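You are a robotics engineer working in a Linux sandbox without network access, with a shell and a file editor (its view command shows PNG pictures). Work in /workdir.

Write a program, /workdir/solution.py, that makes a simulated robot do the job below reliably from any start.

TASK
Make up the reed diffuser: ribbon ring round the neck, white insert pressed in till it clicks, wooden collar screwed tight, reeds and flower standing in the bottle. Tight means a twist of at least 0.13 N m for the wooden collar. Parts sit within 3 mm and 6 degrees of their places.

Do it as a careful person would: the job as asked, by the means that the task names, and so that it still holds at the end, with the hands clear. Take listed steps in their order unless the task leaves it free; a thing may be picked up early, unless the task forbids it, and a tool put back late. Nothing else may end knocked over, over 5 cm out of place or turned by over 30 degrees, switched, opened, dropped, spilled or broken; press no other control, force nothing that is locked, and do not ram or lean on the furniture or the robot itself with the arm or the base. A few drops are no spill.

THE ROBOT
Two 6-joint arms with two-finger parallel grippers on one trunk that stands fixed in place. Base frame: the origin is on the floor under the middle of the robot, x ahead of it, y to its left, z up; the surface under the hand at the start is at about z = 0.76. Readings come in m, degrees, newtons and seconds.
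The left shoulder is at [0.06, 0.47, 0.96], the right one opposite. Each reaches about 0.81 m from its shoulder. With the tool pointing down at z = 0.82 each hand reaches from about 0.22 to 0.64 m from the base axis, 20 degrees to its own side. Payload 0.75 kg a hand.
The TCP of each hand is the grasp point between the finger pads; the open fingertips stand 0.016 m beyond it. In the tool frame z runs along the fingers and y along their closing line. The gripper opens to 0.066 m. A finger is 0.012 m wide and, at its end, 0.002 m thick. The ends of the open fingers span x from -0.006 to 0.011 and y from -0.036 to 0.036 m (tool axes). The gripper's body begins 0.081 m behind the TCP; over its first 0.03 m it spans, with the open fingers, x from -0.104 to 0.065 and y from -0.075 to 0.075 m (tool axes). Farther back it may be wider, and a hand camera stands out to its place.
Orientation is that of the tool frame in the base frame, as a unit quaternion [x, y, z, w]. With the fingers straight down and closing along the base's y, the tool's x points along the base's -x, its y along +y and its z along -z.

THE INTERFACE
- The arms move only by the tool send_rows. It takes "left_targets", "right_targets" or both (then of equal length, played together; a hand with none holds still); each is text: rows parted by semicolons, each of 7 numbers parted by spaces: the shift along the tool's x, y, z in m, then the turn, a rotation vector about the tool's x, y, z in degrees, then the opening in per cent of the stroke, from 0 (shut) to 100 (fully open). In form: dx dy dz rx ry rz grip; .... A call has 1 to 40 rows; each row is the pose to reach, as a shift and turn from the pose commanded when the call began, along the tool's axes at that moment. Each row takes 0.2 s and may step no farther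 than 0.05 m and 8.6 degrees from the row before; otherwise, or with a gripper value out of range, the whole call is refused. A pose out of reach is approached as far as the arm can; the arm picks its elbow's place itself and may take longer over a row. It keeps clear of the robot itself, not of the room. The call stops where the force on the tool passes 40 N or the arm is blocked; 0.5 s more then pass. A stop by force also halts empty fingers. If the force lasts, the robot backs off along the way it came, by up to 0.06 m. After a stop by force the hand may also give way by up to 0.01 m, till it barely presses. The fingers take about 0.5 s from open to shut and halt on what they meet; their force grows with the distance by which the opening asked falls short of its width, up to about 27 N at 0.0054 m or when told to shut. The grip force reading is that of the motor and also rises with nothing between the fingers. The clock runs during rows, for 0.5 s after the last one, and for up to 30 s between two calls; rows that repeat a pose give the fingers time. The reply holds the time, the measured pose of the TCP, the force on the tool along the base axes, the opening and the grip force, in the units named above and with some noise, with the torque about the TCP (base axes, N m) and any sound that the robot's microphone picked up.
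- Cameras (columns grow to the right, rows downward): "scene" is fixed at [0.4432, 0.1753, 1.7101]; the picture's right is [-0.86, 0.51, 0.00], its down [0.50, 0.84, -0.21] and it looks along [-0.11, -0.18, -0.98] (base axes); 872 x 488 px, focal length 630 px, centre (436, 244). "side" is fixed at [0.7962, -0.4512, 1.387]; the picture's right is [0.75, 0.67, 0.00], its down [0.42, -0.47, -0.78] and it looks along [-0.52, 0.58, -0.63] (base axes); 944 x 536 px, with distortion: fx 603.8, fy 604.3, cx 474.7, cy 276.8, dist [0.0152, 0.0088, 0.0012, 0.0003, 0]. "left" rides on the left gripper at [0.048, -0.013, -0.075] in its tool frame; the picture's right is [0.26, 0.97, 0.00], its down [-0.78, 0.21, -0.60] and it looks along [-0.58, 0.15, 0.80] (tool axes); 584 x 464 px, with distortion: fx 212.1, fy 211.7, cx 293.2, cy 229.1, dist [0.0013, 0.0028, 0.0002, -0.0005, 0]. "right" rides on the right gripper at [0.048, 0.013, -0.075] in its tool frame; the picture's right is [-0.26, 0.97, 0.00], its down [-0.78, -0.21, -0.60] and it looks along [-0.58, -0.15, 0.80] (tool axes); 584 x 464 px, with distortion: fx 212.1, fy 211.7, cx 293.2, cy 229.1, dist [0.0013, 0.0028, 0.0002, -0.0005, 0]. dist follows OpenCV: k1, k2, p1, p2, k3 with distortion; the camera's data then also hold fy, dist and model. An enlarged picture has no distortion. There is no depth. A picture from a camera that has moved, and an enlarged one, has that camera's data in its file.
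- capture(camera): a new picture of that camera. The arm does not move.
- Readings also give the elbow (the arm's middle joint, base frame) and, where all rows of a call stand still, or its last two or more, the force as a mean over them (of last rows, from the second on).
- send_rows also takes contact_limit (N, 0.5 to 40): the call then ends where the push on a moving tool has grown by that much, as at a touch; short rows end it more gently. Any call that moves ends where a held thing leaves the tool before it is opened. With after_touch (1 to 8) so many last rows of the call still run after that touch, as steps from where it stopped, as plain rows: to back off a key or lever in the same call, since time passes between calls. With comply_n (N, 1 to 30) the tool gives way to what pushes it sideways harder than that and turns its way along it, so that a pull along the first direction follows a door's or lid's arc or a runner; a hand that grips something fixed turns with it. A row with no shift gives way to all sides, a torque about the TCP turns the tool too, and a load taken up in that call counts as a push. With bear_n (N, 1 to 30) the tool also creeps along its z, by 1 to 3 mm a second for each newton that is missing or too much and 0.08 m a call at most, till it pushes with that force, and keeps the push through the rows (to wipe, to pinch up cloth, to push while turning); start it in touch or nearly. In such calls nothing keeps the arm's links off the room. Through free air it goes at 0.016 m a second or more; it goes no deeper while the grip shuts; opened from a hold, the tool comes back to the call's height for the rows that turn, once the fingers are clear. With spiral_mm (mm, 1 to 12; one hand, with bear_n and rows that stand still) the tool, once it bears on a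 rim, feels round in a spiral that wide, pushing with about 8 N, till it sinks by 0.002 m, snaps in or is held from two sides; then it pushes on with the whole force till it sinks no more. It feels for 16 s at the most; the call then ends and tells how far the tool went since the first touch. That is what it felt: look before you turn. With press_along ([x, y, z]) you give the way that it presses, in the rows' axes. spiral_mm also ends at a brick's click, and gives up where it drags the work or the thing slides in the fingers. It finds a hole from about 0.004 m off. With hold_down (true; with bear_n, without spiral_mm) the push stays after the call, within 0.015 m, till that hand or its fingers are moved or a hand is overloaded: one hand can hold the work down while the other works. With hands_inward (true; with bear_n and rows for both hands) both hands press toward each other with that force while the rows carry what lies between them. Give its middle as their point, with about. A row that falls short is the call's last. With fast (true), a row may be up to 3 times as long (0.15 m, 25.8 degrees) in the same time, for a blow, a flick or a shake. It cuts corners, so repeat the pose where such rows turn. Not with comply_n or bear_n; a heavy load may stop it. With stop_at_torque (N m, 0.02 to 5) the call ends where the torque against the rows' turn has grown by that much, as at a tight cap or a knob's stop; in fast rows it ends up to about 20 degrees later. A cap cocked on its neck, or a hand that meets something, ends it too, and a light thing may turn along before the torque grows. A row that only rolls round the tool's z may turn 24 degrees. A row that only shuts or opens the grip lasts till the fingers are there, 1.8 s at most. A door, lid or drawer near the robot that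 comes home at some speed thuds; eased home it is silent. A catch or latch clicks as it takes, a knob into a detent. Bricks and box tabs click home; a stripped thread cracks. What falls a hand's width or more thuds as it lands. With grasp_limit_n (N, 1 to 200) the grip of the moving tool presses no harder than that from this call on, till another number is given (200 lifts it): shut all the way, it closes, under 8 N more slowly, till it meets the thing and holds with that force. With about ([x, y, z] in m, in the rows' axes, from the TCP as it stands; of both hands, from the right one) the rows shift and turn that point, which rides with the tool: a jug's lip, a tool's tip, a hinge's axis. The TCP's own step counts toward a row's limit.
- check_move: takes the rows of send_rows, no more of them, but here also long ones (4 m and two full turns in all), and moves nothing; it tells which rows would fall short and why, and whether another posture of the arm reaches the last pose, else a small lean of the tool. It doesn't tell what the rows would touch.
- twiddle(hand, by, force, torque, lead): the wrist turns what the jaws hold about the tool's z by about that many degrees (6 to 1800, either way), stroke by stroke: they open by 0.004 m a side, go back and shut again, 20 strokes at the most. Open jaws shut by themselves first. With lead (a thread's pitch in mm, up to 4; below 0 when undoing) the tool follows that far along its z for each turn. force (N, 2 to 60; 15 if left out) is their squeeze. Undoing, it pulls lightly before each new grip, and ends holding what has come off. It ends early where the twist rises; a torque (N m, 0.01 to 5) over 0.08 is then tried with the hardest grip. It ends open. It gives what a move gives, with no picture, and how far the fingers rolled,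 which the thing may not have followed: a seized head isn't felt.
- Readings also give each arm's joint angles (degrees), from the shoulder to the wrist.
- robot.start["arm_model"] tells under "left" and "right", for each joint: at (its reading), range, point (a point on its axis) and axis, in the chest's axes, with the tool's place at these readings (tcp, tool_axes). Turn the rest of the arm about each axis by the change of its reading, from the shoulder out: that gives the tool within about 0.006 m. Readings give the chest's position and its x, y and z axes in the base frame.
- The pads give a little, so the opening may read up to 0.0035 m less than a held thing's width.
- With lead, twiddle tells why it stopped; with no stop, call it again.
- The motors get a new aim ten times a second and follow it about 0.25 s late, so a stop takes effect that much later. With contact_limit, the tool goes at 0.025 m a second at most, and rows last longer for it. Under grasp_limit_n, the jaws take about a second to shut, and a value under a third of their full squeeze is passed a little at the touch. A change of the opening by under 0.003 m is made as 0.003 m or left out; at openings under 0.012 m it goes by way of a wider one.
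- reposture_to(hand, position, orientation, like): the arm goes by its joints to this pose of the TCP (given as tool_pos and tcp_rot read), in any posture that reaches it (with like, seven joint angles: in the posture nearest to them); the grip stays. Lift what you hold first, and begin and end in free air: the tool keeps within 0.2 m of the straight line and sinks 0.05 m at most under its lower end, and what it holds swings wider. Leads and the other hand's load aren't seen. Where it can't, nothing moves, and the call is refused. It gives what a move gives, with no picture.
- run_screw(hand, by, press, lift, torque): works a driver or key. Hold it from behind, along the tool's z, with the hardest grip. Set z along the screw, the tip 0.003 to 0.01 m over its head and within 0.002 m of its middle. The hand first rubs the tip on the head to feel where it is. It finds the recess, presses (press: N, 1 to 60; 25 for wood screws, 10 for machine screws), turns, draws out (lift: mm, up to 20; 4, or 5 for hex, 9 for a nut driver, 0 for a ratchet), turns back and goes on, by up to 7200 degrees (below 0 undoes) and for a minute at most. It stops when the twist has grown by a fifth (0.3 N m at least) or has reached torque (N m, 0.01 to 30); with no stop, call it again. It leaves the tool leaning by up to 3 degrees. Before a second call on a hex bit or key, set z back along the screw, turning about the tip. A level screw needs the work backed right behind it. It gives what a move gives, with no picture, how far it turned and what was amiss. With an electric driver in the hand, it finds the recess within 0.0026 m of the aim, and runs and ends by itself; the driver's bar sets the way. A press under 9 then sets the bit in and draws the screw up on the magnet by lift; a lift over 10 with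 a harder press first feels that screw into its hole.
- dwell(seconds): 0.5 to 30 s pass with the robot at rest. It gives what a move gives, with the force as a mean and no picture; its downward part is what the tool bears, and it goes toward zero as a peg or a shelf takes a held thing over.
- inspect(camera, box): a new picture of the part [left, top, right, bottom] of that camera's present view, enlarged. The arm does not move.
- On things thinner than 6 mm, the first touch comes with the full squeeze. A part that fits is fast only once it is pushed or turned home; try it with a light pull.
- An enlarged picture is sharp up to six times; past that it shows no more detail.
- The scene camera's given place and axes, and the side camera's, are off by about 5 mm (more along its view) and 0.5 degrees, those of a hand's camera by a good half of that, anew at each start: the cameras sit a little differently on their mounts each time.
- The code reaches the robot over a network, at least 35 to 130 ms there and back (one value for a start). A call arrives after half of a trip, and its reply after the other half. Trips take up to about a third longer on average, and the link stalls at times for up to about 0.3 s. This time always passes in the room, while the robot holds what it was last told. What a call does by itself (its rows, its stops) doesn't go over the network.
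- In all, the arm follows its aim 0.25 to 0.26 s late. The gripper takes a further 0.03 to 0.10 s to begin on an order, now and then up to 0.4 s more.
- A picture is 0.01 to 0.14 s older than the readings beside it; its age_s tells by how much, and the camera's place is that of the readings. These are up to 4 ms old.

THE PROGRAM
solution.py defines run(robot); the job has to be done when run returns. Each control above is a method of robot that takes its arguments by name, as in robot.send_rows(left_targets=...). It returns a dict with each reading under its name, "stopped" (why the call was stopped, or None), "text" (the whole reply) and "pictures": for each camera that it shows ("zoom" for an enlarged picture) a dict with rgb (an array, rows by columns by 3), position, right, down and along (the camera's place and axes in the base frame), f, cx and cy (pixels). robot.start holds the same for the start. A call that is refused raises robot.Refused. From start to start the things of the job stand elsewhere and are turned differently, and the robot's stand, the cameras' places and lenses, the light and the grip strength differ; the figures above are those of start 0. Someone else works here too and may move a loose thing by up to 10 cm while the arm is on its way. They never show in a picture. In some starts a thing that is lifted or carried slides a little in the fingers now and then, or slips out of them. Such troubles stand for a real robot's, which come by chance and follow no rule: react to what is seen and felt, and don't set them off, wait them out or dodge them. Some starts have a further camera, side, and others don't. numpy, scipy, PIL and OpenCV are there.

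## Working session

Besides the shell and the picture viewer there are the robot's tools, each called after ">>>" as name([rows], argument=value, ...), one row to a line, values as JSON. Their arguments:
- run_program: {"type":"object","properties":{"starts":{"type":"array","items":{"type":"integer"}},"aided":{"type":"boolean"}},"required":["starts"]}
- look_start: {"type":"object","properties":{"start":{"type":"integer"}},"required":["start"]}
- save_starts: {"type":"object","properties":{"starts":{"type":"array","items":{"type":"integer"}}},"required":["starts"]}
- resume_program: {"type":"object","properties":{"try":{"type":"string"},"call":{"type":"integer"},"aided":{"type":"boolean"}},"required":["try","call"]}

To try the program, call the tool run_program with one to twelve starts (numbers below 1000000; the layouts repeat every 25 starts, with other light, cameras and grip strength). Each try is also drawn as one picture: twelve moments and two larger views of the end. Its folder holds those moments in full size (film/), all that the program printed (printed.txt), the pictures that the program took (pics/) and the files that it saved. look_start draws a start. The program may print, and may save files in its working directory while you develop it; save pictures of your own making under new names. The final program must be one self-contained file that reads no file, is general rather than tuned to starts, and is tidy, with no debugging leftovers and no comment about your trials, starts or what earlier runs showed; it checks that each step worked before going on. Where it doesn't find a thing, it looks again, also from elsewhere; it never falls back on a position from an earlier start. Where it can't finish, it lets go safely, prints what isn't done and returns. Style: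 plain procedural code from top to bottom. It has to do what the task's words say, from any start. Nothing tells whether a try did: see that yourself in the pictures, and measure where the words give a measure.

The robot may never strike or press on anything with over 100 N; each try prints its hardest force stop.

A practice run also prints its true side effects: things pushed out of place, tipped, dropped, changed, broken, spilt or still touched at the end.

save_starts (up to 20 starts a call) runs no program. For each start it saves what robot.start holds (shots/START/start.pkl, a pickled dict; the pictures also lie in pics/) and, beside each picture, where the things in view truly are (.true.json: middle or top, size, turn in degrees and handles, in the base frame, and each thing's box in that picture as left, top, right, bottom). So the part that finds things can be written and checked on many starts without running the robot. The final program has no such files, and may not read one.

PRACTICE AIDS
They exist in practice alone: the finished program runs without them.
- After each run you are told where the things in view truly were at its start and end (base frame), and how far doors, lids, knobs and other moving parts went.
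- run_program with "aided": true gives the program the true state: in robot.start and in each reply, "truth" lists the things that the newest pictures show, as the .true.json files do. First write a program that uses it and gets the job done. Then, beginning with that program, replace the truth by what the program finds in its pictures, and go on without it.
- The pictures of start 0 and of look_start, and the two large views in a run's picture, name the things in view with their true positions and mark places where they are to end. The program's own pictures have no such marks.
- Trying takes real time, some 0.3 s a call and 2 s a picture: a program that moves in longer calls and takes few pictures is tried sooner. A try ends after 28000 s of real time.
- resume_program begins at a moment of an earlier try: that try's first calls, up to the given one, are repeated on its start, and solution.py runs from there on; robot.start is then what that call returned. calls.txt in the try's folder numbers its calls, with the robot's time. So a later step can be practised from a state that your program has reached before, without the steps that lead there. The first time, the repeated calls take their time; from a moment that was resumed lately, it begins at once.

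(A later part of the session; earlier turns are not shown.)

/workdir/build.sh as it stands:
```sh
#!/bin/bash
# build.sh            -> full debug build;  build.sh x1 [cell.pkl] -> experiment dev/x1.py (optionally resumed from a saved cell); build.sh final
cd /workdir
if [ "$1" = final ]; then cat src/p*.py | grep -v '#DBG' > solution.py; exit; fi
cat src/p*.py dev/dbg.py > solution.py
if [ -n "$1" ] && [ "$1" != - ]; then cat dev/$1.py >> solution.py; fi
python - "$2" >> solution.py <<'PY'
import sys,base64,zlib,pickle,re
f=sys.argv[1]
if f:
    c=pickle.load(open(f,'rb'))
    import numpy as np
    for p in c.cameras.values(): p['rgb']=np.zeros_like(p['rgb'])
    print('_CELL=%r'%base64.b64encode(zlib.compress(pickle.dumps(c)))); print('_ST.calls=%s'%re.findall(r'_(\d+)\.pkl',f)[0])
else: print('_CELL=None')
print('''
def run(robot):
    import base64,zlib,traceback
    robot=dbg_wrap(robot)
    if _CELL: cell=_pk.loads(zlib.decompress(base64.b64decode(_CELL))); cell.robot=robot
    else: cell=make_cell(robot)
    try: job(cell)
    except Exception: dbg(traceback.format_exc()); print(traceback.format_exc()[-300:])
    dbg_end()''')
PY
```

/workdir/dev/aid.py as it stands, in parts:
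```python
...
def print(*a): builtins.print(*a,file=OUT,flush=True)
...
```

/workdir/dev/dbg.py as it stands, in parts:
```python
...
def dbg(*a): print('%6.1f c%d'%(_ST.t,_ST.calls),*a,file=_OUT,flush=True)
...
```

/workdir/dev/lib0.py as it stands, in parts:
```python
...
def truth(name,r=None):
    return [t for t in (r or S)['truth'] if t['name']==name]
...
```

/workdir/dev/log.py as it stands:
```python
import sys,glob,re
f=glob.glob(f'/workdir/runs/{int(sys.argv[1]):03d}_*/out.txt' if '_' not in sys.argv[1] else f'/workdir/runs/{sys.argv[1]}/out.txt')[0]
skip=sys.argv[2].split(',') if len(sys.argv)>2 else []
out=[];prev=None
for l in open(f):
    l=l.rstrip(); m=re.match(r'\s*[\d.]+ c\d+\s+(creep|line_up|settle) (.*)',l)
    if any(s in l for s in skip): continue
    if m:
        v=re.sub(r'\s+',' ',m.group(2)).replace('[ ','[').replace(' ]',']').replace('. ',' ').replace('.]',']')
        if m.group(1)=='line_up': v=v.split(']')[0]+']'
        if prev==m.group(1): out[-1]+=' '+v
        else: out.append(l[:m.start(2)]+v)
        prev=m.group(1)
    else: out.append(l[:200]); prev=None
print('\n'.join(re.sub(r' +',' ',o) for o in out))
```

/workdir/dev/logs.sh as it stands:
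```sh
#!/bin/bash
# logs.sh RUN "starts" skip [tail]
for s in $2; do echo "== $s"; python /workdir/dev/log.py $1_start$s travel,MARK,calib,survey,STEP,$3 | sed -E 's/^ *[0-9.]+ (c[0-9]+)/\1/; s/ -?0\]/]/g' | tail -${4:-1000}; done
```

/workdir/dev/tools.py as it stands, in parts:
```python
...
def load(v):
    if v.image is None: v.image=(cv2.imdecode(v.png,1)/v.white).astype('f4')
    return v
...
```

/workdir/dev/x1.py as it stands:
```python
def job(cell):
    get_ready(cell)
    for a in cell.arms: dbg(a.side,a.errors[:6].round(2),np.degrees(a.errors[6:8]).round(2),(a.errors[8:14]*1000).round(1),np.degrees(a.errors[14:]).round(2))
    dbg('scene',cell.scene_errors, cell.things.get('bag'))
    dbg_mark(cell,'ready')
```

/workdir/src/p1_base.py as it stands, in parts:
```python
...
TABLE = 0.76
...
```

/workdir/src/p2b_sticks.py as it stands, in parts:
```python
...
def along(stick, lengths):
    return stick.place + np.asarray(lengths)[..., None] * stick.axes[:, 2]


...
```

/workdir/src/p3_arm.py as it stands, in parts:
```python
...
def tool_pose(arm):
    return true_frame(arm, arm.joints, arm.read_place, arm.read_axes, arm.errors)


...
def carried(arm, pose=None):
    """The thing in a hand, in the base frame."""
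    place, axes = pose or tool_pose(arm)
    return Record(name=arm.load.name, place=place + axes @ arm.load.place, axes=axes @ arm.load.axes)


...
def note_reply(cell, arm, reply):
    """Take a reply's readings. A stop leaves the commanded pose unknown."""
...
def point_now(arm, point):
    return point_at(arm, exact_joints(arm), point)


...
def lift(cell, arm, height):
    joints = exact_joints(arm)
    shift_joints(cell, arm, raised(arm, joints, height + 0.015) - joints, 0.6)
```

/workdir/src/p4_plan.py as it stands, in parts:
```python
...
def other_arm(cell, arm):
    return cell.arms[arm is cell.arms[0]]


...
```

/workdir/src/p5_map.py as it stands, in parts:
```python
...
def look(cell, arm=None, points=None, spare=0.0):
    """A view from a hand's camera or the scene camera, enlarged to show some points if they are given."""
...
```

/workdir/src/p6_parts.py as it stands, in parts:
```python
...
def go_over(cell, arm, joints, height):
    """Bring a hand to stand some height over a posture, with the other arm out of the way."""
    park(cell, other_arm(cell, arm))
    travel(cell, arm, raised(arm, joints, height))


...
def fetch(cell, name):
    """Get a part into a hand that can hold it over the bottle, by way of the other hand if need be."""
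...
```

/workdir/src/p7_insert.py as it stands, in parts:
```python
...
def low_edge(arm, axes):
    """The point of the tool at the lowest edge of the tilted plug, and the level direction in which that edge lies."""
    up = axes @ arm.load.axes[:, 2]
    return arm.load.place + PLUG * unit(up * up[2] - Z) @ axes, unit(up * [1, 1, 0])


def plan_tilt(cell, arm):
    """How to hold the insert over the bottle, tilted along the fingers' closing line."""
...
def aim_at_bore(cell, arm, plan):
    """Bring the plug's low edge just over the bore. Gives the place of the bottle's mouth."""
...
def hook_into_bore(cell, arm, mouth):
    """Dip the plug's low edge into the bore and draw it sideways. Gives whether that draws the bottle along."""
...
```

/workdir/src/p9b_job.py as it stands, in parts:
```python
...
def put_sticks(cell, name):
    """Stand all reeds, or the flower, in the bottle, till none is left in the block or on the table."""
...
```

View /workdir/v/a.png

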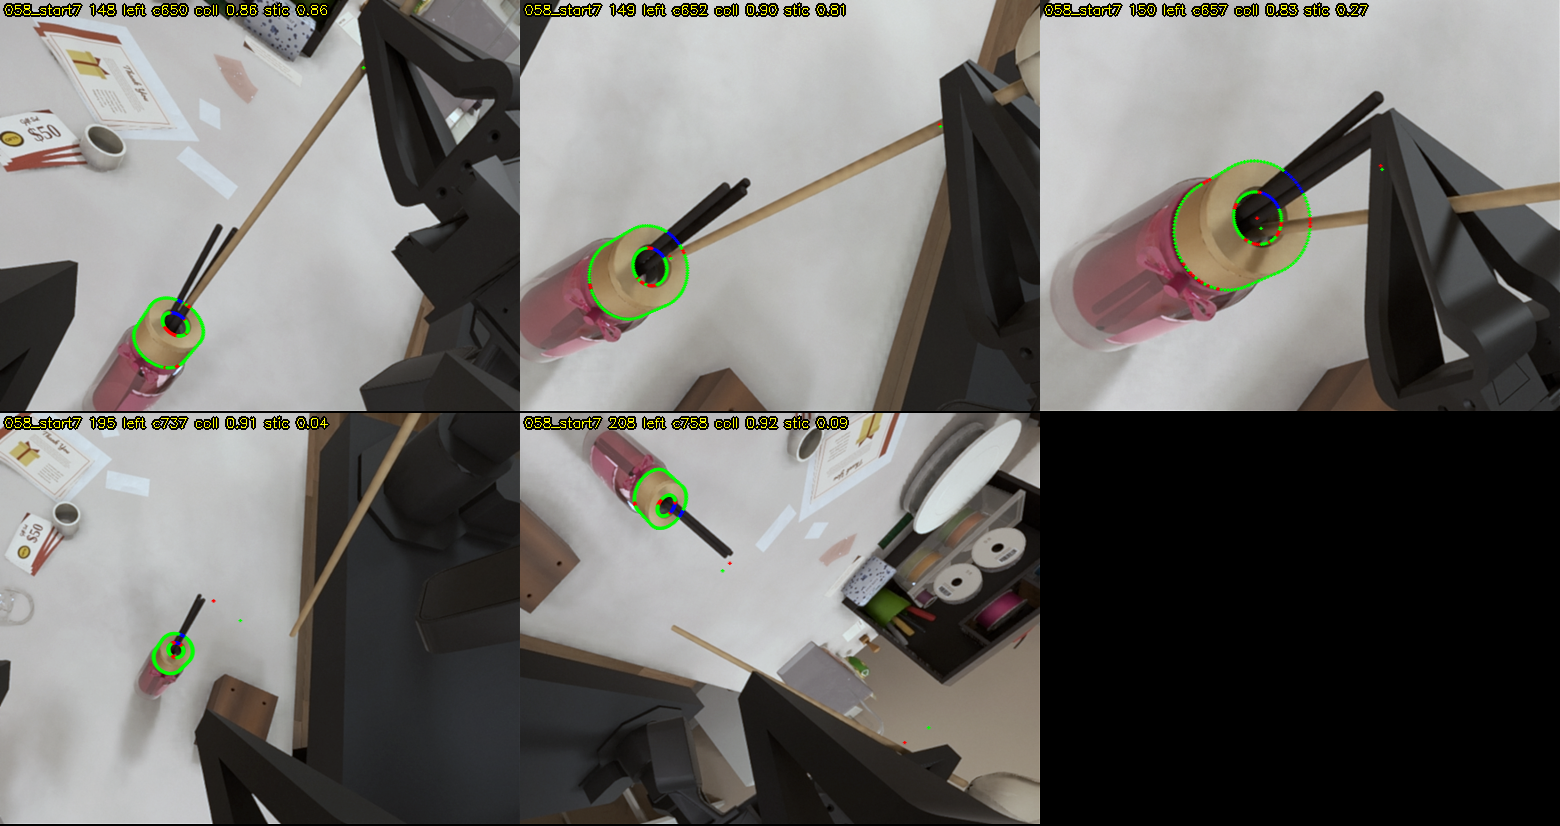

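```bash
cd /workdir; cat dev/x32.py; grep -E "stick \[|swung" runs/058_start7/out.txt | cut -c1-150 | head -40
cat > dev/x33.py <<'E'
_lower=lower
def lower(cell,arm,point,height,slack=0.0015):
    if arm.load and arm.load.name=='flower' and height<TABLE+0.1:
        for h in np.arange(TABLE+0.135,height,-0.01):
            r=_lower(cell,arm,point,h,0.004)
            look(cell,other_arm(cell,arm),along(cell.things['bottle'],[0.1,0.25]),0.03)
            f=_ST.truth['flower']
            dbg('   down',round(h-TABLE,3),round(r*1000,1),'thought',np.round(along(carried(arm),0.118),3),'true',f['centre'],f['tilt'],'o',arm.opening,'F',arm.force,[(np.round((np.array(r['centre'])-_ST.truth['bottle']['centre'])*1000).tolist(),r['tilt']) for r in _ST.reeds])
    return _lower(cell,arm,point,height,slack)
def job(cell):
    put_sticks(cell,'flower')
E
./build.sh x33 runs/058_start7/cell_s9_625.pkl
```

```text
def job(cell):
    for k,step in enumerate(STEPS):
        if k<getattr(cell,'stage',0): continue
        dbg('STEP',step[0]); cell.stage=k
        if not persist(cell,*step[1:]):
            print('FAILED',step[0]); break
        cell.stage=k+1; dbg_mark(cell,'s%d'%(k+1))
    let_go(cell)
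    print('end',_ST.t,_ST.calls)
 124.3 c69    swung ring 0.92 [ 0.5 -0.4 -0.7] [-5.7  6.5]
 245.5 c138    swung ring 0.86 [ 0.8  3.7 -2.3] [-1.3 -3.4]
 248.9 c142    swung ring 0.85 [ 0.1  0.  -0. ] [-3.3 -3.6]
 254.9 c150    swung ring 0.83 [0.1 0.1 0. ] [-2.2 -2.2]
 265.2 c161    swung ring 0.57 [ 0.3 -0.  -0. ] [-1.4 -1.7]
 286.2 c182    swung insert 0.83 [ 1.2  1.  -1.2] [-2.6 -4.9]
 290.2 c186    swung insert 0.84 [ 0.1  0.1 -0.2] [-16.5   3.8]
 295.4 c193    swung insert 0.81 [ 0.1  0.1 -0. ] [-15.3   7.5]
 373.9 c268    swung collar 0.89 [ 1.1  0.4 -0.6] [-3.2  4.7]
 417.0 c294    swung collar 0.85 [-0.5  0.6 -0.9] [-1.9 -4.5]
 423.9 c298    swung collar 1.0 [ 0.1  0.  -2.8] [-2.4 -1.9]
 430.5 c304    swung collar 1.0 [ 0.  -0.  -0.1] [-2.1 -1.8]
 446.0 c320    swung collar 0.98 [ 0.4 -0.   0.1] [-0.   0.4]
 657.8 c507    stick [[-0.6, 1.7, -0.1], [-1.9, 6.2, -0.3]]
 668.9 c514    stick [[-0.2, 0.4, -0.0], [0.0, 0.2, -0.0]]
 716.5 c542    stick [[-0.1, 1.9, -0.1], [0.5, 1.9, -0.1]]
 728.7 c551    stick [[0.8, 0.8, 0.0], [-0.2, -0.4, -0.0]]
 741.4 c560    stick [[-0.2, -0.1, 0.0], [-0.2, -0.0, 0.0]]
 800.6 c589    stick [[-0.4, 3.1, -0.2], [0.0, 6.3, -0.4]]
 811.4 c598    stick [[-0.2, -0.4, -0.0], [-0.1, -0.1, -0.0]]
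 823.5 c608    stick [[0.2, 0.1, -0.0], [0.1, 0.0, -0.0]]
 877.7 c643    stick [[12.9, -0.8, 0.4], [2.2, 1.5, 0.3]]
 887.8 c652    stick [[1.3, 3.1, -0.1], [-0.0, 0.7, -0.0]]
```

>>> resume_program(try="058_start7", call=625, aided=true)

```text
start 7: the program ran to its end; ended at 909 s after 62 calls; force stops 0; side effects: rd flower is still touched; picture: runs/059_start7/film.png
truly, at the start (base frame, m): diffuser bottle middle [0.44, -0.081, 0.819], turned -111.0 degrees; ribbon ring middle [0.294, 0.225, 0.765], turned 154.0 degrees; reed middle [0.285, -0.007, 0.859], turned -103.0 degrees; reed middle [0.268, -0.08, 0.859], turned -103.0 degrees; reed middle [0.336, -0.019, 0.859], turned -103.0 degrees; wood flower middle [0.51, -0.207, 0.771], turned -88.0 degrees; neck insert middle [0.274, 0.059, 0.766], turned 124.0 degrees; wooden collar middle [0.381, 0.054, 0.772], turned 3.0 degrees; fern gift bow middle [0.603, 0.191, 0.986], turned -88.0 degrees; reed block middle [0.302, -0.05, 0.777], turned -103.0 degrees; fern gift bag front handle middle [0.621, 0.195, 1.003], turned -88.0 degrees; clear cap middle [0.65, 0.159, 0.934], turned -86.0 degrees; fern gift bag back handle middle [0.667, 0.2, 1.009], turned -90.0 degrees; 50 dollar hang tag middle [0.353, 0.287, 0.76], turned -177.0 degrees; 35 dollar hang tag middle [0.295, 0.287, 0.76], turned 180.0 degrees; bottle cap middle [0.644, 0.233, 0.914], turned -83.0 degrees
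truly, at the end (base frame, m): diffuser bottle middle [0.467, -0.11, 0.784], turned -119.0 degrees; ribbon ring middle [0.501, -0.126, 0.782], turned 60.0 degrees; reed middle [0.507, -0.137, 0.78], turned 51.0 degrees; reed middle [0.511, -0.131, 0.78], turned 90.0 degrees; reed middle [0.51, -0.134, 0.778], turned 41.0 degrees; wood flower middle [0.451, -0.087, 0.946], turned 42.0 degrees; neck insert middle [0.516, -0.137, 0.783], turned 61.0 degrees; wooden collar middle [0.516, -0.137, 0.784], turned 61.0 degrees; fern gift bow middle [0.603, 0.191, 0.986], turned -88.0 degrees; reed block middle [0.301, -0.049, 0.777], turned -102.0 degrees; fern gift bag front handle middle [0.621, 0.195, 1.003], turned -88.0 degrees; fern gift bag back handle middle [0.667, 0.2, 1.009], turned -90.0 degrees; clear cap middle [0.65, 0.159, 0.934], turned -86.0 degrees; tulle frill middle [0.688, 0.18, 0.975]; curling ribbon coil middle [0.682, -0.162, 0.772]; tulle frill middle [0.689, 0.212, 0.971]
k(cell, arm, gripped_at(arm.load) - np.array([0.083, 0.008]), 0.007)
    ~~~~~~~~~~~^^^^^^^^^^^^^^^^^^^^^^^^^^^^^^^^^^^^^^^^^^^^^^^^^^^^^^^^^^^^^^^^^^^
  File "solution.py", line 2058, in watch_stick
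    raise RuntimeError("the bottle isn't where it was")
RuntimeError: the bottle isn't where it was
```

```bash
cd /workdir; grep -E "down|stick|miss|righted|watch|take|entry|TEXT" runs/059_start7/out.txt | cut -c1-270 | head -40
```

```text
   0.0 c625 take flower right [32. 39. 87.  5. 57. 30.] 5 1.83 0.178
 861.5 c638 entry flower right [ 68.  39.  71. -90.  90. -73.] 1.83
 877.3 c643    watch 0.9 [-1.   1.8 -0.5] 0.81
 879.5 c645    watch 0.92 [-0.   1.1 -0.2] 0.79
 879.5 c645    stick [[14.4, -2.7, 0.3], [1.6, 1.3, 0.2]]
 884.9 c650    watch 0.88 [-0.   1.2 -0.2] 0.85
 887.1 c652    watch 0.9 [-0.7  1.6  0.3] 0.8
 887.1 c652    stick [[0.7, 2.7, -0.1], [-0.1, 0.9, -0.0]]
 887.1 c652    miss [0.2 2.8 0. ]
 888.8 c655    down 0.135 2.9 thought [ 0.439 -0.074  1.016] true [0.441, -0.076, 1.017] 2 o 0.0008 F [-1.  -4.6  1.7] [([-2.0, -2.0, 47.0], 11), ([0.0, 2.0, 47.0], 9), ([3.0, -1.0, 47.0], 7)]
 890.7 c658    down 0.125 1.2 thought [ 0.44  -0.072  1.004] true [0.444, -0.076, 1.005] 5 o 0.0008 F [-1.4 -4.7  1.1] [([-2.0, -2.0, 47.0], 11), ([-1.0, 2.0, 47.0], 9), ([2.0, -2.0, 47.0], 7)]
 892.3 c661    down 0.115 3.6 thought [ 0.44  -0.072  0.996] true [0.444, -0.075, 0.997] 5 o 0.0008 F [-2.8 -6.6  1.9] [([-3.0, -2.0, 47.0], 11), ([-1.0, 2.0, 47.0], 9), ([2.0, -3.0, 47.0], 8)]
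 896.9 c667    down 0.105 2.9 thought [ 0.441 -0.066  0.985] true [0.441, -0.067, 0.996] 9 o 0.0004 F [-2.1 -4.4 13.8] [([-2.0, -2.0, 47.0], 11), ([-1.0, 2.0, 47.0], 9), ([2.0, -3.0, 47.0], 8)]
 899.5 c671    down 0.095 2.0 thought [ 0.439 -0.063  0.974] true [0.439, -0.063, 0.995] 12 o 0.0 F [-0.6  4.7 17.3] [([-2.0, -2.0, 47.0], 11), ([0.0, 2.0, 47.0], 10), ([2.0, -3.0, 47.0], 8)]
 900.4 c673    down 0.085 -11.3 thought [ 0.439 -0.067  0.95 ] true [0.449, -0.068, 0.98] 25 o 0.0 F [-1.2  0.6  6.7] [([12.0, -10.0, 44.0], 30), ([14.0, -6.0, 44.0], 27), ([18.0, -10.0, 43.0], 26)]
 900.4 c674    down 0.075 -1.3 thought [ 0.439 -0.067  0.95 ] true [0.449, -0.068, 0.98] 25 o 0.0 F [-1.2  0.6  6.7] [([12.0, -10.0, 44.0], 31), ([14.0, -6.0, 44.0], 27), ([18.0, -10.0, 43.0], 26)]
 903.0 c677    TEXT right heard: pop
 903.0 c678    down 0.065 0.3 thought [ 0.44  -0.068  0.941] true [0.452, -0.069, 0.973] 31 o 0.0 F [-0.7 -3.   7.5] [([18.0, -11.0, 43.0], 35), ([18.0, -6.0, 44.0], 31), ([22.0, -12.0, 41.0], 34)]
 904.6 c681    down 0.055 -3.3 thought [ 0.441 -0.071  0.927] true [0.457, -0.072, 0.961] 39 o 0.0 F [0.4 0.4 3.6] [([22.0, -13.0, 39.0], 43), ([23.0, -9.0, 40.0], 39), ([26.0, -14.0, 37.0], 41)]
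 905.5 c683    down 0.045 -0.3 thought [ 0.44  -0.071  0.92 ] true [0.458, -0.072, 0.954] 43 o 0.0 F [-2.  -4.7  2.9] [([24.0, -14.0, 38.0], 46), ([25.0, -10.0, 39.0], 42), ([28.0, -15.0, 36.0], 44)]
 907.8 c685    righted [ 2.9 -0.9  2.1  6.5 -1.7]
 909.2 c686    righted [-1.2  1.7  1.1  1.3 -8.2]
    put_sticks(cell,'flower')
  File "solution.py", line 2189, in put_sticks
    put_stick(cell, name)
  File "solution.py", line 2143, in put_stick
    watch_stick(cell, arm, gripped_at(arm.load) - np.array([0.083, 0.008]), 0.007)
  File "solution.py", line 2058, in watch_stick
```

```bash
cd /workdir; dev/logs.sh 058 4 line_up,creep,advance,stroke,vantages,righted,swung,borne,TRUE 2>&1 | awk '/take insert/{f=1} /take collar/{f=0} f' | cut -c1-130 | head -110
```

```text
c94 take insert left [59. 54. 57. 0. 68. -0.] 0 2.0
c97 seen insert [-0.3 1.2] 0.87
c101 seen insert [0.1 0.1] 0.9
c107 at grasp [-1.9539 2.0219 -0.3937]
c108 opening 0.0242
c110 CMP insert [-3.6 -1.1 0. ] 6.3 5
c112 seen bottle [0.3 0.4] 0.77
c113 bottle 0.74
c113 CMP bottle [-3.5 -0.6 1.4] 0.7 0
c114 CMP insert [-3.5 -0.7 0.5] 15.9 15
c118 bottle 0.78
c118 CMP bottle [-3.8 -0.4 1.3] 0.7 0
c119 CMP insert [-2.8 -0.5 0.7] 16.1 15
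c128 aimed [ 6.6 -0.4 2.1] 16.5 (16, 0.89) (0, 0.819)
c132 dip [ 6.2 -2.1 -1.8] 16.5 (16, 0.886) (0, 0.819)
c134 swept [15.6 -1.8 1.1] 16.5 (16, 0.889) (0, 0.819)
c135 follows [0.63 0.37] -0.6 5.8
c137 seen bottle [ 0.1 -0.1] 0.8
c138 bottle 0.81
c138 CMP bottle [-3.9 -0.5 1.4] 0.6 0
c139 CMP insert [-3.6 -1. 0.6] 16.5 16
c145 bottle 0.76
c145 CMP bottle [-3.3 -0.5 1.1] 0.7 0
c146 CMP insert [-2.5 -0.9 -0.4] 15.9 15
c155 aimed [ 5.8 0.2 -0.3] 16.4 (16, 0.887) (0, 0.819)
c159 dip [ 5.9 -0.2 -1.9] 16.4 (16, 0.886) (0, 0.819)
c164 swept [17. 0.5 0.5] 16.4 (16, 0.888) (0, 0.819)
c165 follows [0.74 0.48] 0.2 7.4
c167 seen bottle [ 0.1 -0.2] 0.78
c168 bottle 0.81
c168 CMP bottle [-3.5 -0.6 1.5] 0.6 0
c169 CMP insert [-2.7 -0.5 0.6] 17.2 16
c173 bottle 0.79
c173 CMP bottle [-3.3 -1.2 1.6] 0.8 0
c174 CMP insert [-2.7 -1.3 0.4] 16.3 15
c182 aimed [ 6.7 -0.2 0. ] 15.1 (15, 0.888) (0, 0.819)
c185 dip [6.1 1. 1.1] 15.3 (15, 0.889) (0, 0.819)
c187 seen bottle [ 0.8 -0.4] 0.75
c188 bottle 0.72
c188 CMP bottle [-2.8 -1.4 1.7] 0.7 0
c189 CMP insert [-2.5 -1.4 0.1] 15.1 14
c193 bottle 0.76
c193 CMP bottle [-3.7 -0.7 1. ] 0.6 0
c194 CMP insert [-3.5 -0.8 -0.3] 16.0 15
c204 aimed [6.3 1.1 1.9] 15.9 (15, 0.889) (0, 0.819)
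c208 dip [ 6.4 -0.2 -2.7] 15.9 (15, 0.885) (0, 0.819)
c211 swept [17.7 -0.1 -1.1] 16.0 (16, 0.887) (0, 0.819)
c212 follows [0.73 0.44] 0.1 8.4
c214 seen bottle [0.5 0. ] 0.83
c215 bottle 0.86
c215 CMP bottle [-2.5 -0.7 1.3] 0.6 0
c216 CMP insert [-3.4 -0.8 0.2] 16.1 15
c222 bottle 0.79
c222 CMP bottle [-2.4 -0.6 1.1] 0.7 0
c223 CMP insert [-3.3 -0.9 0.2] 16.3 16
c237 aimed [ 6.1 -0.1 -0.1] 16.4 (16, 0.886) (0, 0.819)
c240 dip [ 6.5 -1.2 -0.5] 16.3 (16, 0.887) (0, 0.819)
c242 seen bottle [-0.2 -0.1] 0.74
c243 bottle 0.8
c243 CMP bottle [-2.7 -0.7 1.4] 0.7 0
c244 CMP insert [-3.2 -0.6 0.5] 16.5 16
c249 bottle 0.76
c249 CMP bottle [-2.5 -0.5 1.1] 0.7 0
c250 CMP insert [-3.2 -0.3 -0.2] 16.2 15
c258 aimed [ 6. -0.2 2.2] 16.3 (16, 0.891) (0, 0.819)
c261 dip [6.7 1.7 2.7] 16.2 (16, 0.89) (0, 0.819)
c262 TROUBLE the insert doesn't find the bore
c271 CMP insert [-3.8 -0.3 0.1] 21.1 20
c273 seen bottle [ 0.1 -0. ] 0.8
c274 bottle 0.8
c274 CMP bottle [-2.5 -0.6 1.2] 0.7 0
c275 CMP insert [-3.2 -1.2 -0.2] 16.0 15
c281 bottle 0.77
c281 CMP bottle [-2.6 -0.6 1.2] 0.7 0
c282 CMP insert [-2.8 -0.4 -0.1] 16.4 16
c292 aimed [ 5.5 -0.3 1.1] 16.8 (16, 0.887) (0, 0.819)
c295 dip [ 5.7 -0.5 -1.1] 16.8 (16, 0.887) (0, 0.819)
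c297 seen bottle [ 0.2 -0.1] 0.78
c298 bottle 0.76
c298 CMP bottle [-2.5 -0.6 1.3] 0.7 0
c299 CMP insert [-2.8 -0.4 -0.1] 16.9 16
c304 bottle 0.81
c304 CMP bottle [-2.6 -0.8 1.2] 0.7 0
c305 CMP insert [-3.3 -1.2 -0.1] 16.5 16
c315 aimed [ 5.8 -0.2 2.5] 16.7 (16, 0.891) (0, 0.819)
c319 dip [ 5.7 -1.7 -0.2] 16.7 (16, 0.888) (0, 0.819)
c321 seen bottle [-0. -0.1] 0.76
c322 bottle 0.79
c322 CMP bottle [-2.7 -0.9 1.3] 0.7 0
c323 CMP insert [-2.8 -1.2 -0.1] 16.8 16
c328 bottle 0.81
c328 CMP bottle [-2.7 -0.6 1. ] 0.7 0
c329 CMP insert [-3.6 -0.8 -0.1] 16.5 16
c339 aimed [ 5.4 -0.7 -1.9] 16.9 (16, 0.885) (0, 0.819)
c341 dip [ 5.9 -0.6 3.7] 16.8 (16, 0.891) (0, 0.819)
c343 seen bottle [ 0.1 -0.3] 0.75
c344 bottle 0.77
c344 CMP bottle [-2.7 -0.8 1.3] 0.7 0
c345 CMP insert [-3.1 -1.3 0.4] 16.9 16
c351 bottle 0.78
c351 CMP bottle [-2.7 -0.6 0.9] 0.7 0
c352 CMP insert [-3.3 -0.8 -0.2] 16.6 16
c362 aimed [ 5.1 0.3 -0.9] 17.0 (17, 0.886) (0, 0.819)
c365 dip [ 5.3 -1.3 -1.7] 17.0 (17, 0.886) (0, 0.819)
c367 swept [14.8 -0.3 0.5] 16.9 (16, 0.888) (0, 0.819)
c368 follows [0.82 0.53] 0.2 5.4
c370 seen bottle [ 0.7 -0.3] 0.76
c371 bottle 0.83
c371 CMP bottle [-2.6 -0.8 1.5] 0.6 0
c372 CMP insert [-3.4 -1.5 0.1] 17.1 16
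```

```bash
cd /workdir; cat > dev/t10.py <<'E'
import re,glob,sys
for d in sorted(glob.glob('/workdir/runs/*_start*')):
    n=int(d.split('/')[-1][:3])
    if n<int(sys.argv[1]): continue
    try: L=open(d+'/out.txt').read().split('\n')
    except: continue
    rows=[];cur=None;bz=iz=0;post=''
    for l in L:
        f=lambda: [float(x) for x in re.findall(r'-?\d+\.?\d*',l.split('[')[1].split(']')[0])]
        if 'take insert' in l: post=l.split('take insert')[1][:36]
        if 'CMP bottle' in l: bz=f()[2]
        if 'CMP insert' in l: iz=f()[2]
        if ' aimed ' in l: cur=['b%+.1f'%(bz-iz),'a%+.1f'%f()[2]]; rows.append(cur)
        if cur is None: continue
        if ' dip ' in l: cur.append('d%.1f,%.1f,%+.1f'%tuple(f()))
        if ' swept ' in l: cur.append('s%+.1f'%f()[2])
        if 'follows' in l: cur.append('f'+l.split(']')[1].split()[0])
        if ' back ' in l: cur.append('B%+.1f'%f()[2])
    if rows: print(d.split('/')[-1],post,' | '.join(' '.join(r) for r in rows))
E
python dev/t10.py 46 | cut -c1-700; grep -E " c(2[5-6][0-9]|33[89]|34[01]) " runs/058_start4/out.txt | grep -E "creep|aimed|dip|borne|line_up" | cut -c1-100
```

```text
054_start1  right [ 41.  39.  87.  10.  51. -73 b+0.0 a+0.9 d8.8,-0.5,-1.8 s-1.7 f3.2 B-3.3
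054_start3  left [33. 52. 61. -2. 68.  4.] 0 2. b-0.1 a+2.1 d9.3,1.9,-0.5 s+0.6 f0.2 | b+0.7 a+0.4 d7.9,1.5,-1.0 s-0.6 f1.4 | b+0.6 a+4.1 d8.2,1.7,-1.6 s-1.5 f2.2 B-1.5
054_start4  left [59. 54. 57.  0. 68. -0.] 0 2. b+0.6 a+4.5 d8.7,-3.3,-0.5 s+1.5 f0.4 | b+1.2 a+0.4 d7.7,0.4,-3.7 s-3.2 f4.8 B-2.6
055_start10  right [62. 39. 86.  4. 55.  4.] 0 1 b+1.5 a+2.5 d6.5,0.2,-3.2 s-1.0 f-0.1 | b+0.7 a+2.1 d6.8,2.2,-2.0 s+1.8 f0.2 | b+0.5 a+3.9 d6.1,0.8,-2.9 s-4.1 f7.0 B-8.4
057_start10  right [62. 39. 86.  4. 55.  4.] 0 1 b-0.5 a+3.3 d6.7,0.1,+0.0 | b-0.3 a+0.8 d7.6,1.6,+3.7 | b+0.3 a+2.7 d6.8,0.7,-1.8 s-1.2 f-0.5 | b+0.1 a-1.3 d6.8,1.0,-2.9 s-2.7 f-0.4 | b-0.1 a+1.0 d6.3,0.7,-2.5 s-0.4 f5.1 B-7.9
057_start2  left [  69.   42.   80.    4.   61. b+0.3 a+3.1 d5.8,-1.0,-1.9 s-2.4 f-1.1 | b-0.2 a+2.6 d6.1,-0.5,-1.8 s-1.7 f7.7 B-5.4
057_start4  left [59. 54. 57.  0. 68. -0.] 0 2. b+0.9 a+3.7 d6.5,-0.3,-2.8 s-3.2 f8.0 B-5.9
057_start7  right [68. 57. 50.  0. 72. 10.] 0 1 b-0.1 a+3.0 d6.3,-1.0,-1.7 s-2.7 f6.3 B-8.0
058_start0  left [29. 44. 76.  4. 60. -1.] 0 1. b+0.9 a+4.0 d6.4,0.1,-2.3 s-3.3 f7.4 B-7.1
058_start4  left [ 34.  21. 122.   0.  37.   5. b+0.6 a+2.1 d6.2,-2.1,-1.8 s+1.1 f-0.6 | b+1.5 a-0.3 d5.9,-0.2,-1.9 s+0.5 f0.2 | b+1.2 a+0.0 d6.1,1.0,+1.1 | b+1.3 a+1.9 d6.4,-0.2,-2.7 s-1.1 f0.1 | b+0.9 a-0.1 d6.5,-1.2,-0.5 | b+1.3 a+2.2 d6.7,1.7,+2.7 | b+1.3 a+1.1 d5.7,-0.5,-1.1 | b+1.3 a+2.5 d5.7,-1.7,-0.2 | b+1.1 a-1.9 d5.9,-0.6,+3.7 | b+1.1 a-0.9 d5.3,-1.3,-1.7 s+0.5 f0.2 | b+1.1 a+0.6 d6.0,0.3,-0.5 | b+1.1 a+1.9 d6.3,0.6,-2.1 s-3.7 f0.1 | b+1.0 a+1.7 d5.9,-1.3,-2.2 s-1.6 f5.8 B-1.8 | b+0.7 a+3.9 d6.6,0.0,-2.1 s-0.2 f-0.6 | b+0.8 a+0.8 d6.6,-0.1,-3.2 s-1.1 f7.9 B-2.0 | b+1.0 a+0.5 d6.3,0.4,-2.9 s-1.9 f0.1 | b+1.0 a+2.6 d6.2,-0.6,-2.4 s-3.6 f9.4 B-0.9 | b+1.0 a+2.0 d6.5,-1.9,+0.2 |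 b+0.8 
058_start7  right [68. 57. 51.  0. 72. 10.] 0 1 b+0.5 a-0.4 d5.7,0.3,-2.1 s-3.3 f6.3 B-8.6
058_start8  right [43. 43. 77. -2. 61. -3.] 0 2 b-1.2 a+2.6 d6.6,0.7,-1.3 s-3.5 f6.5 B-5.6
 278.1 c250    line_up [ 1.2  0.4 -0. ] [-0.3  0.  -0. ]
 279.9 c251    line_up [ 0.2 -0.2 -0. ] [-0.5  0.3  0.2]
 283.3 c255    line_up [ 1.5 -0.8 -0. ] [-0.3  0.1  0.3]
 284.5 c256    line_up [-1.9 -0.4 -0. ] [-0.5  0.6  0.2]
 285.8 c257    line_up [ 0.5 -0.3 -0. ] [-0.3  0.2  0.4]
 285.8 c258    aimed [ 6.  -0.2  2.2] 16.3 (16, 0.891) (0, 0.819)
 287.0 c259    creep 7.7
 288.0 c261    dip [6.7 1.7 2.7] 16.2 (16, 0.89) (0, 0.819)
 355.1 c338    line_up [ 0.1 -0.5  0. ] [-0.5  0.8 -0.1]
 355.1 c339    aimed [ 5.4 -0.7 -1.9] 16.9 (16, 0.885) (0, 0.819)
 356.2 c341    dip [ 5.9 -0.6  3.7] 16.8 (16, 0.891) (0, 0.819)
```

```bash
cd /workdir; ls runs/058_start4/*.pkl; grep -E " c(24[2-9]|25[0-8]) " runs/058_start4/out.txt | cut -c1-100; sed -n '242,262p' runs/058_start4/calls.txt | tr '\n' ';'
cat > dev/x34.py <<'E'
def job(cell):
    arm=fetch(cell,'insert'); plan=plan_tilt(cell,arm); go_over(cell,arm,plan.joints,0.055)
    _ST.joints=True
    for _ in range(3):
        mouth=aim_at_bore(cell,arm,plan)
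        edge,low=low_edge(arm,tool_pose(arm)[1])
        for k in range(2):
            note_reply(cell,arm,cell.robot.dwell(seconds=0.5)); dbg('dwell',np.round((point_now(arm,edge)-mouth)*1000,1))
        hook_into_bore(cell,arm,mouth)
        lift(cell,arm,0.045)
E
./build.sh x34 runs/058_start4/cell_t1_262.pkl
```

```text
runs/058_start4/cell_s10_1266.pkl
runs/058_start4/cell_s1_50.pkl
runs/058_start4/cell_s2_50.pkl
runs/058_start4/cell_s3_94.pkl
runs/058_start4/cell_s4_795.pkl
runs/058_start4/cell_s5_814.pkl
runs/058_start4/cell_s6_814.pkl
runs/058_start4/cell_s7_891.pkl
runs/058_start4/cell_s8_1048.pkl
runs/058_start4/cell_s9_1200.pkl
runs/058_start4/cell_t1_263.pkl
runs/058_start4/cell_t2_420.pkl
runs/058_start4/cell_t3_614.pkl
runs/058_start4/cell_t4_1216.pkl
runs/058_start4/views.pkl
 273.3 c242    seen bottle [-0.2 -0.1] 0.74
 273.3 c243    bottle 0.8
 273.3 c243    CMP bottle [-2.7 -0.7  1.4] 0.7 0
 273.3 c244    swung insert 0.83 [ 0.  -0.1 -0. ] [-14.   -8.4]
 273.3 c244    CMP insert [-3.2 -0.6  0.5] 16.5 16
 273.3 c244    line_up [ 0.8  0.5 -0. ] [-0.2  0.2 -0. ]
 278.1 c249    bottle 0.76
 278.1 c249    CMP bottle [-2.5 -0.5  1.1] 0.7 0
 278.1 c250    swung insert 0.82 [-0.   0.   0.1] [-12.3 -10.2]
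 278.1 c250    CMP insert [-3.2 -0.3 -0.2] 16.2 15
 278.1 c250    line_up [ 1.2  0.4 -0. ] [-0.3  0.  -0. ]
 279.9 c251    line_up [ 0.2 -0.2 -0. ] [-0.5  0.3  0.2]
 283.3 c255    line_up [ 1.5 -0.8 -0. ] [-0.3  0.1  0.3]
 284.5 c256    line_up [-1.9 -0.4 -0. ] [-0.5  0.6  0.2]
 285.8 c257    line_up [ 0.5 -0.3 -0. ] [-0.3  0.2  0.4]
 285.8 c258    aimed [ 6.  -0.2  2.2] 16.3 (16, 0.891) (0, 0.819)
242 273.4 s inspect;243 273.7 s inspect;244 273.9 s inspect;245 275.3 s send_rows;246 276.5 s send_rows;247 277.3 s send_rows;248 278.1 s send_rows;249 278.1 s inspect;250 278.4 s inspect;251 279.9 s send_rows;252 280.9 s send_rows;253 281.7 s send_rows;254 282.5 s send_rows;255 283.3 s send_rows;256 284.5 s send_rows;257 285.8 s send_rows;258 285.9 s inspect;259 287.0 s send_rows;260 288.0 s send_rows;261 288.1 s inspect;262 289.5 s send_rows;Traceback (most recent call last):
  File "<stdin>", line 4, in <module>
FileNotFoundError: [Errno 2] No such file or directory: 'runs/058_start4/cell_t1_262.pkl'
```

>>> resume_program(try="058_start4", call=262, aided=true)

```text
start 4: the program crashed; ended at 290 s after 0 calls; force stops 0; side effects: rd insert is still touched; picture: runs/060_start4/film.png
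truly, at the start (base frame, m): diffuser bottle middle [0.489, 0.086, 0.819], turned -109.0 degrees; ribbon ring middle [0.327, 0.234, 0.764], turned 123.0 degrees; reed middle [0.443, -0.045, 0.859], turned -70.0 degrees; reed middle [0.468, -0.116, 0.859], turned -70.0 degrees; reed middle [0.492, -0.028, 0.859], turned -70.0 degrees; wood flower middle [0.346, 0.141, 0.771], turned -101.0 degrees; neck insert middle [0.348, -0.01, 0.766], turned -133.0 degrees; wooden collar middle [0.359, -0.124, 0.772], turned 9.0 degrees; reed block middle [0.48, -0.072, 0.777], turned -70.0 degrees; fern gift bow middle [0.653, 0.241, 0.986], turned -88.0 degrees; 25 dollar hang tag middle [0.288, 0.337, 0.76], turned 177.0 degrees; 35 dollar hang tag middle [0.345, 0.337, 0.76], turned 180.0 degrees; fern gift bag front handle middle [0.671, 0.245, 1.003], turned -88.0 degrees; 50 dollar hang tag middle [0.402, 0.337, 0.76], turned -177.0 degrees; fern gift bag back handle middle [0.717, 0.25, 1.009], turned -90.0 degrees; tape roll middle [0.661, -0.28, 0.769], turned -90.0 degrees
truly, at the end (base frame, m): diffuser bottle middle [0.488, 0.086, 0.819], turned -109.0 degrees; ribbon ring middle [0.491, 0.084, 0.856], turned 47.0 degrees; reed middle [0.443, -0.045, 0.859], turned -70.0 degrees; reed middle [0.468, -0.116, 0.859], turned -70.0 degrees; reed middle [0.492, -0.028, 0.859], turned -70.0 degrees; wood flower middle [0.346, 0.141, 0.771], turned -101.0 degrees; neck insert middle [0.491, 0.084, 0.943], turned -113.0 degrees; wooden collar middle [0.359, -0.124, 0.772], turned 9.0 degrees; fern gift bow middle [0.653, 0.241, 0.986], turned -88.0 degrees; reed block middle [0.48, -0.072, 0.777], turned -70.0 degrees; fern gift bag front handle middle [0.671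, 0.245, 1.003], turned -88.0 degrees; body mist bottle middle [0.7, 0.209, 0.855], turned -85.0 degrees; packed bath pouf middle [0.646, 0.267, 0.815], turned -86.0 degrees; fern gift bag middle [0.686, 0.251, 0.861]; fern gift bag back handle middle [0.717, 0.25, 1.009], turned -90.0 degrees; tulle frill middle [0.737, 0.23, 0.975]
Traceback (most recent call last):
  File "solution.py", line 2266, in run
    cell = make_cell(robot)
  File "solution.py", line 1264, in make_cell
    return Record(robot=robot, cameras=robot.start["pictures"], arms=[make_arm(robot.start, side) for side in ("left", "right")],
                                                                      ~~~~~~~~^^^^^^^^^^^^^^^^^^^
  File "solution.py", line 518, in make_arm
    eye, axes = camera_frame(start["pictures"][side])
                             ~~~~~~~~~~~~~~~~~^^^^^^
KeyError: 'left'
```

```bash
cd /workdir; ./build.sh x34 runs/058_start4/cell_t1_263.pkl; tail -c 300 solution.py
```

```text
   import base64,zlib,traceback
    robot=dbg_wrap(robot)
    if _CELL: cell=_pk.loads(zlib.decompress(base64.b64decode(_CELL))); cell.robot=robot
    else: cell=make_cell(robot)
    try: job(cell)
    except Exception: dbg(traceback.format_exc()); print(traceback.format_exc()[-300:])
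    dbg_end()
```

>>> resume_program(try="058_start4", call=263, aided=true)

```text
start 4: the program ran to its end; ended at 346 s after 71 calls; force stops 0; side effects: rd insert is still touched; picture: runs/061_start4/film.png
truly, at the start (base frame, m): diffuser bottle middle [0.489, 0.086, 0.819], turned -109.0 degrees; ribbon ring middle [0.327, 0.234, 0.764], turned 123.0 degrees; reed middle [0.443, -0.045, 0.859], turned -70.0 degrees; reed middle [0.468, -0.116, 0.859], turned -70.0 degrees; reed middle [0.492, -0.028, 0.859], turned -70.0 degrees; wood flower middle [0.346, 0.141, 0.771], turned -101.0 degrees; neck insert middle [0.348, -0.01, 0.766], turned -133.0 degrees; wooden collar middle [0.359, -0.124, 0.772], turned 9.0 degrees; reed block middle [0.48, -0.072, 0.777], turned -70.0 degrees; fern gift bow middle [0.653, 0.241, 0.986], turned -88.0 degrees; 25 dollar hang tag middle [0.288, 0.337, 0.76], turned 177.0 degrees; 35 dollar hang tag middle [0.345, 0.337, 0.76], turned 180.0 degrees; fern gift bag front handle middle [0.671, 0.245, 1.003], turned -88.0 degrees; 50 dollar hang tag middle [0.402, 0.337, 0.76], turned -177.0 degrees; fern gift bag back handle middle [0.717, 0.25, 1.009], turned -90.0 degrees; tape roll middle [0.661, -0.28, 0.769], turned -90.0 degrees
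truly, at the end (base frame, m): diffuser bottle middle [0.488, 0.086, 0.819], turned -109.0 degrees; ribbon ring middle [0.49, 0.084, 0.856], turned 45.0 degrees; reed middle [0.443, -0.045, 0.859], turned -70.0 degrees; reed middle [0.468, -0.116, 0.859], turned -70.0 degrees; reed middle [0.492, -0.028, 0.859], turned -70.0 degrees; wood flower middle [0.346, 0.141, 0.771], turned -101.0 degrees; neck insert middle [0.492, 0.085, 0.937], turned -113.0 degrees; wooden collar middle [0.359, -0.124, 0.772], turned 9.0 degrees; reed block middle [0.48, -0.072, 0.777], turned -70.0 degrees; fern gift bow middle [0.653, 0.241, 0.986], turned -88.0 degrees; fern gift bag front handle middle [0.671, 0.245, 1.003], turned -88.0 degrees; body mist bottle middle [0.7, 0.209, 0.855], turned -85.0 degrees; packed bath pouf middle [0.646, 0.267, 0.815], turned -86.0 degrees; fern gift bag middle [0.686, 0.251, 0.861]; fern gift bag back handle middle [0.717, 0.25, 1.009], turned -90.0 degrees; bottle cap middle [0.694, 0.284, 0.914], turned -83.0 degrees
```

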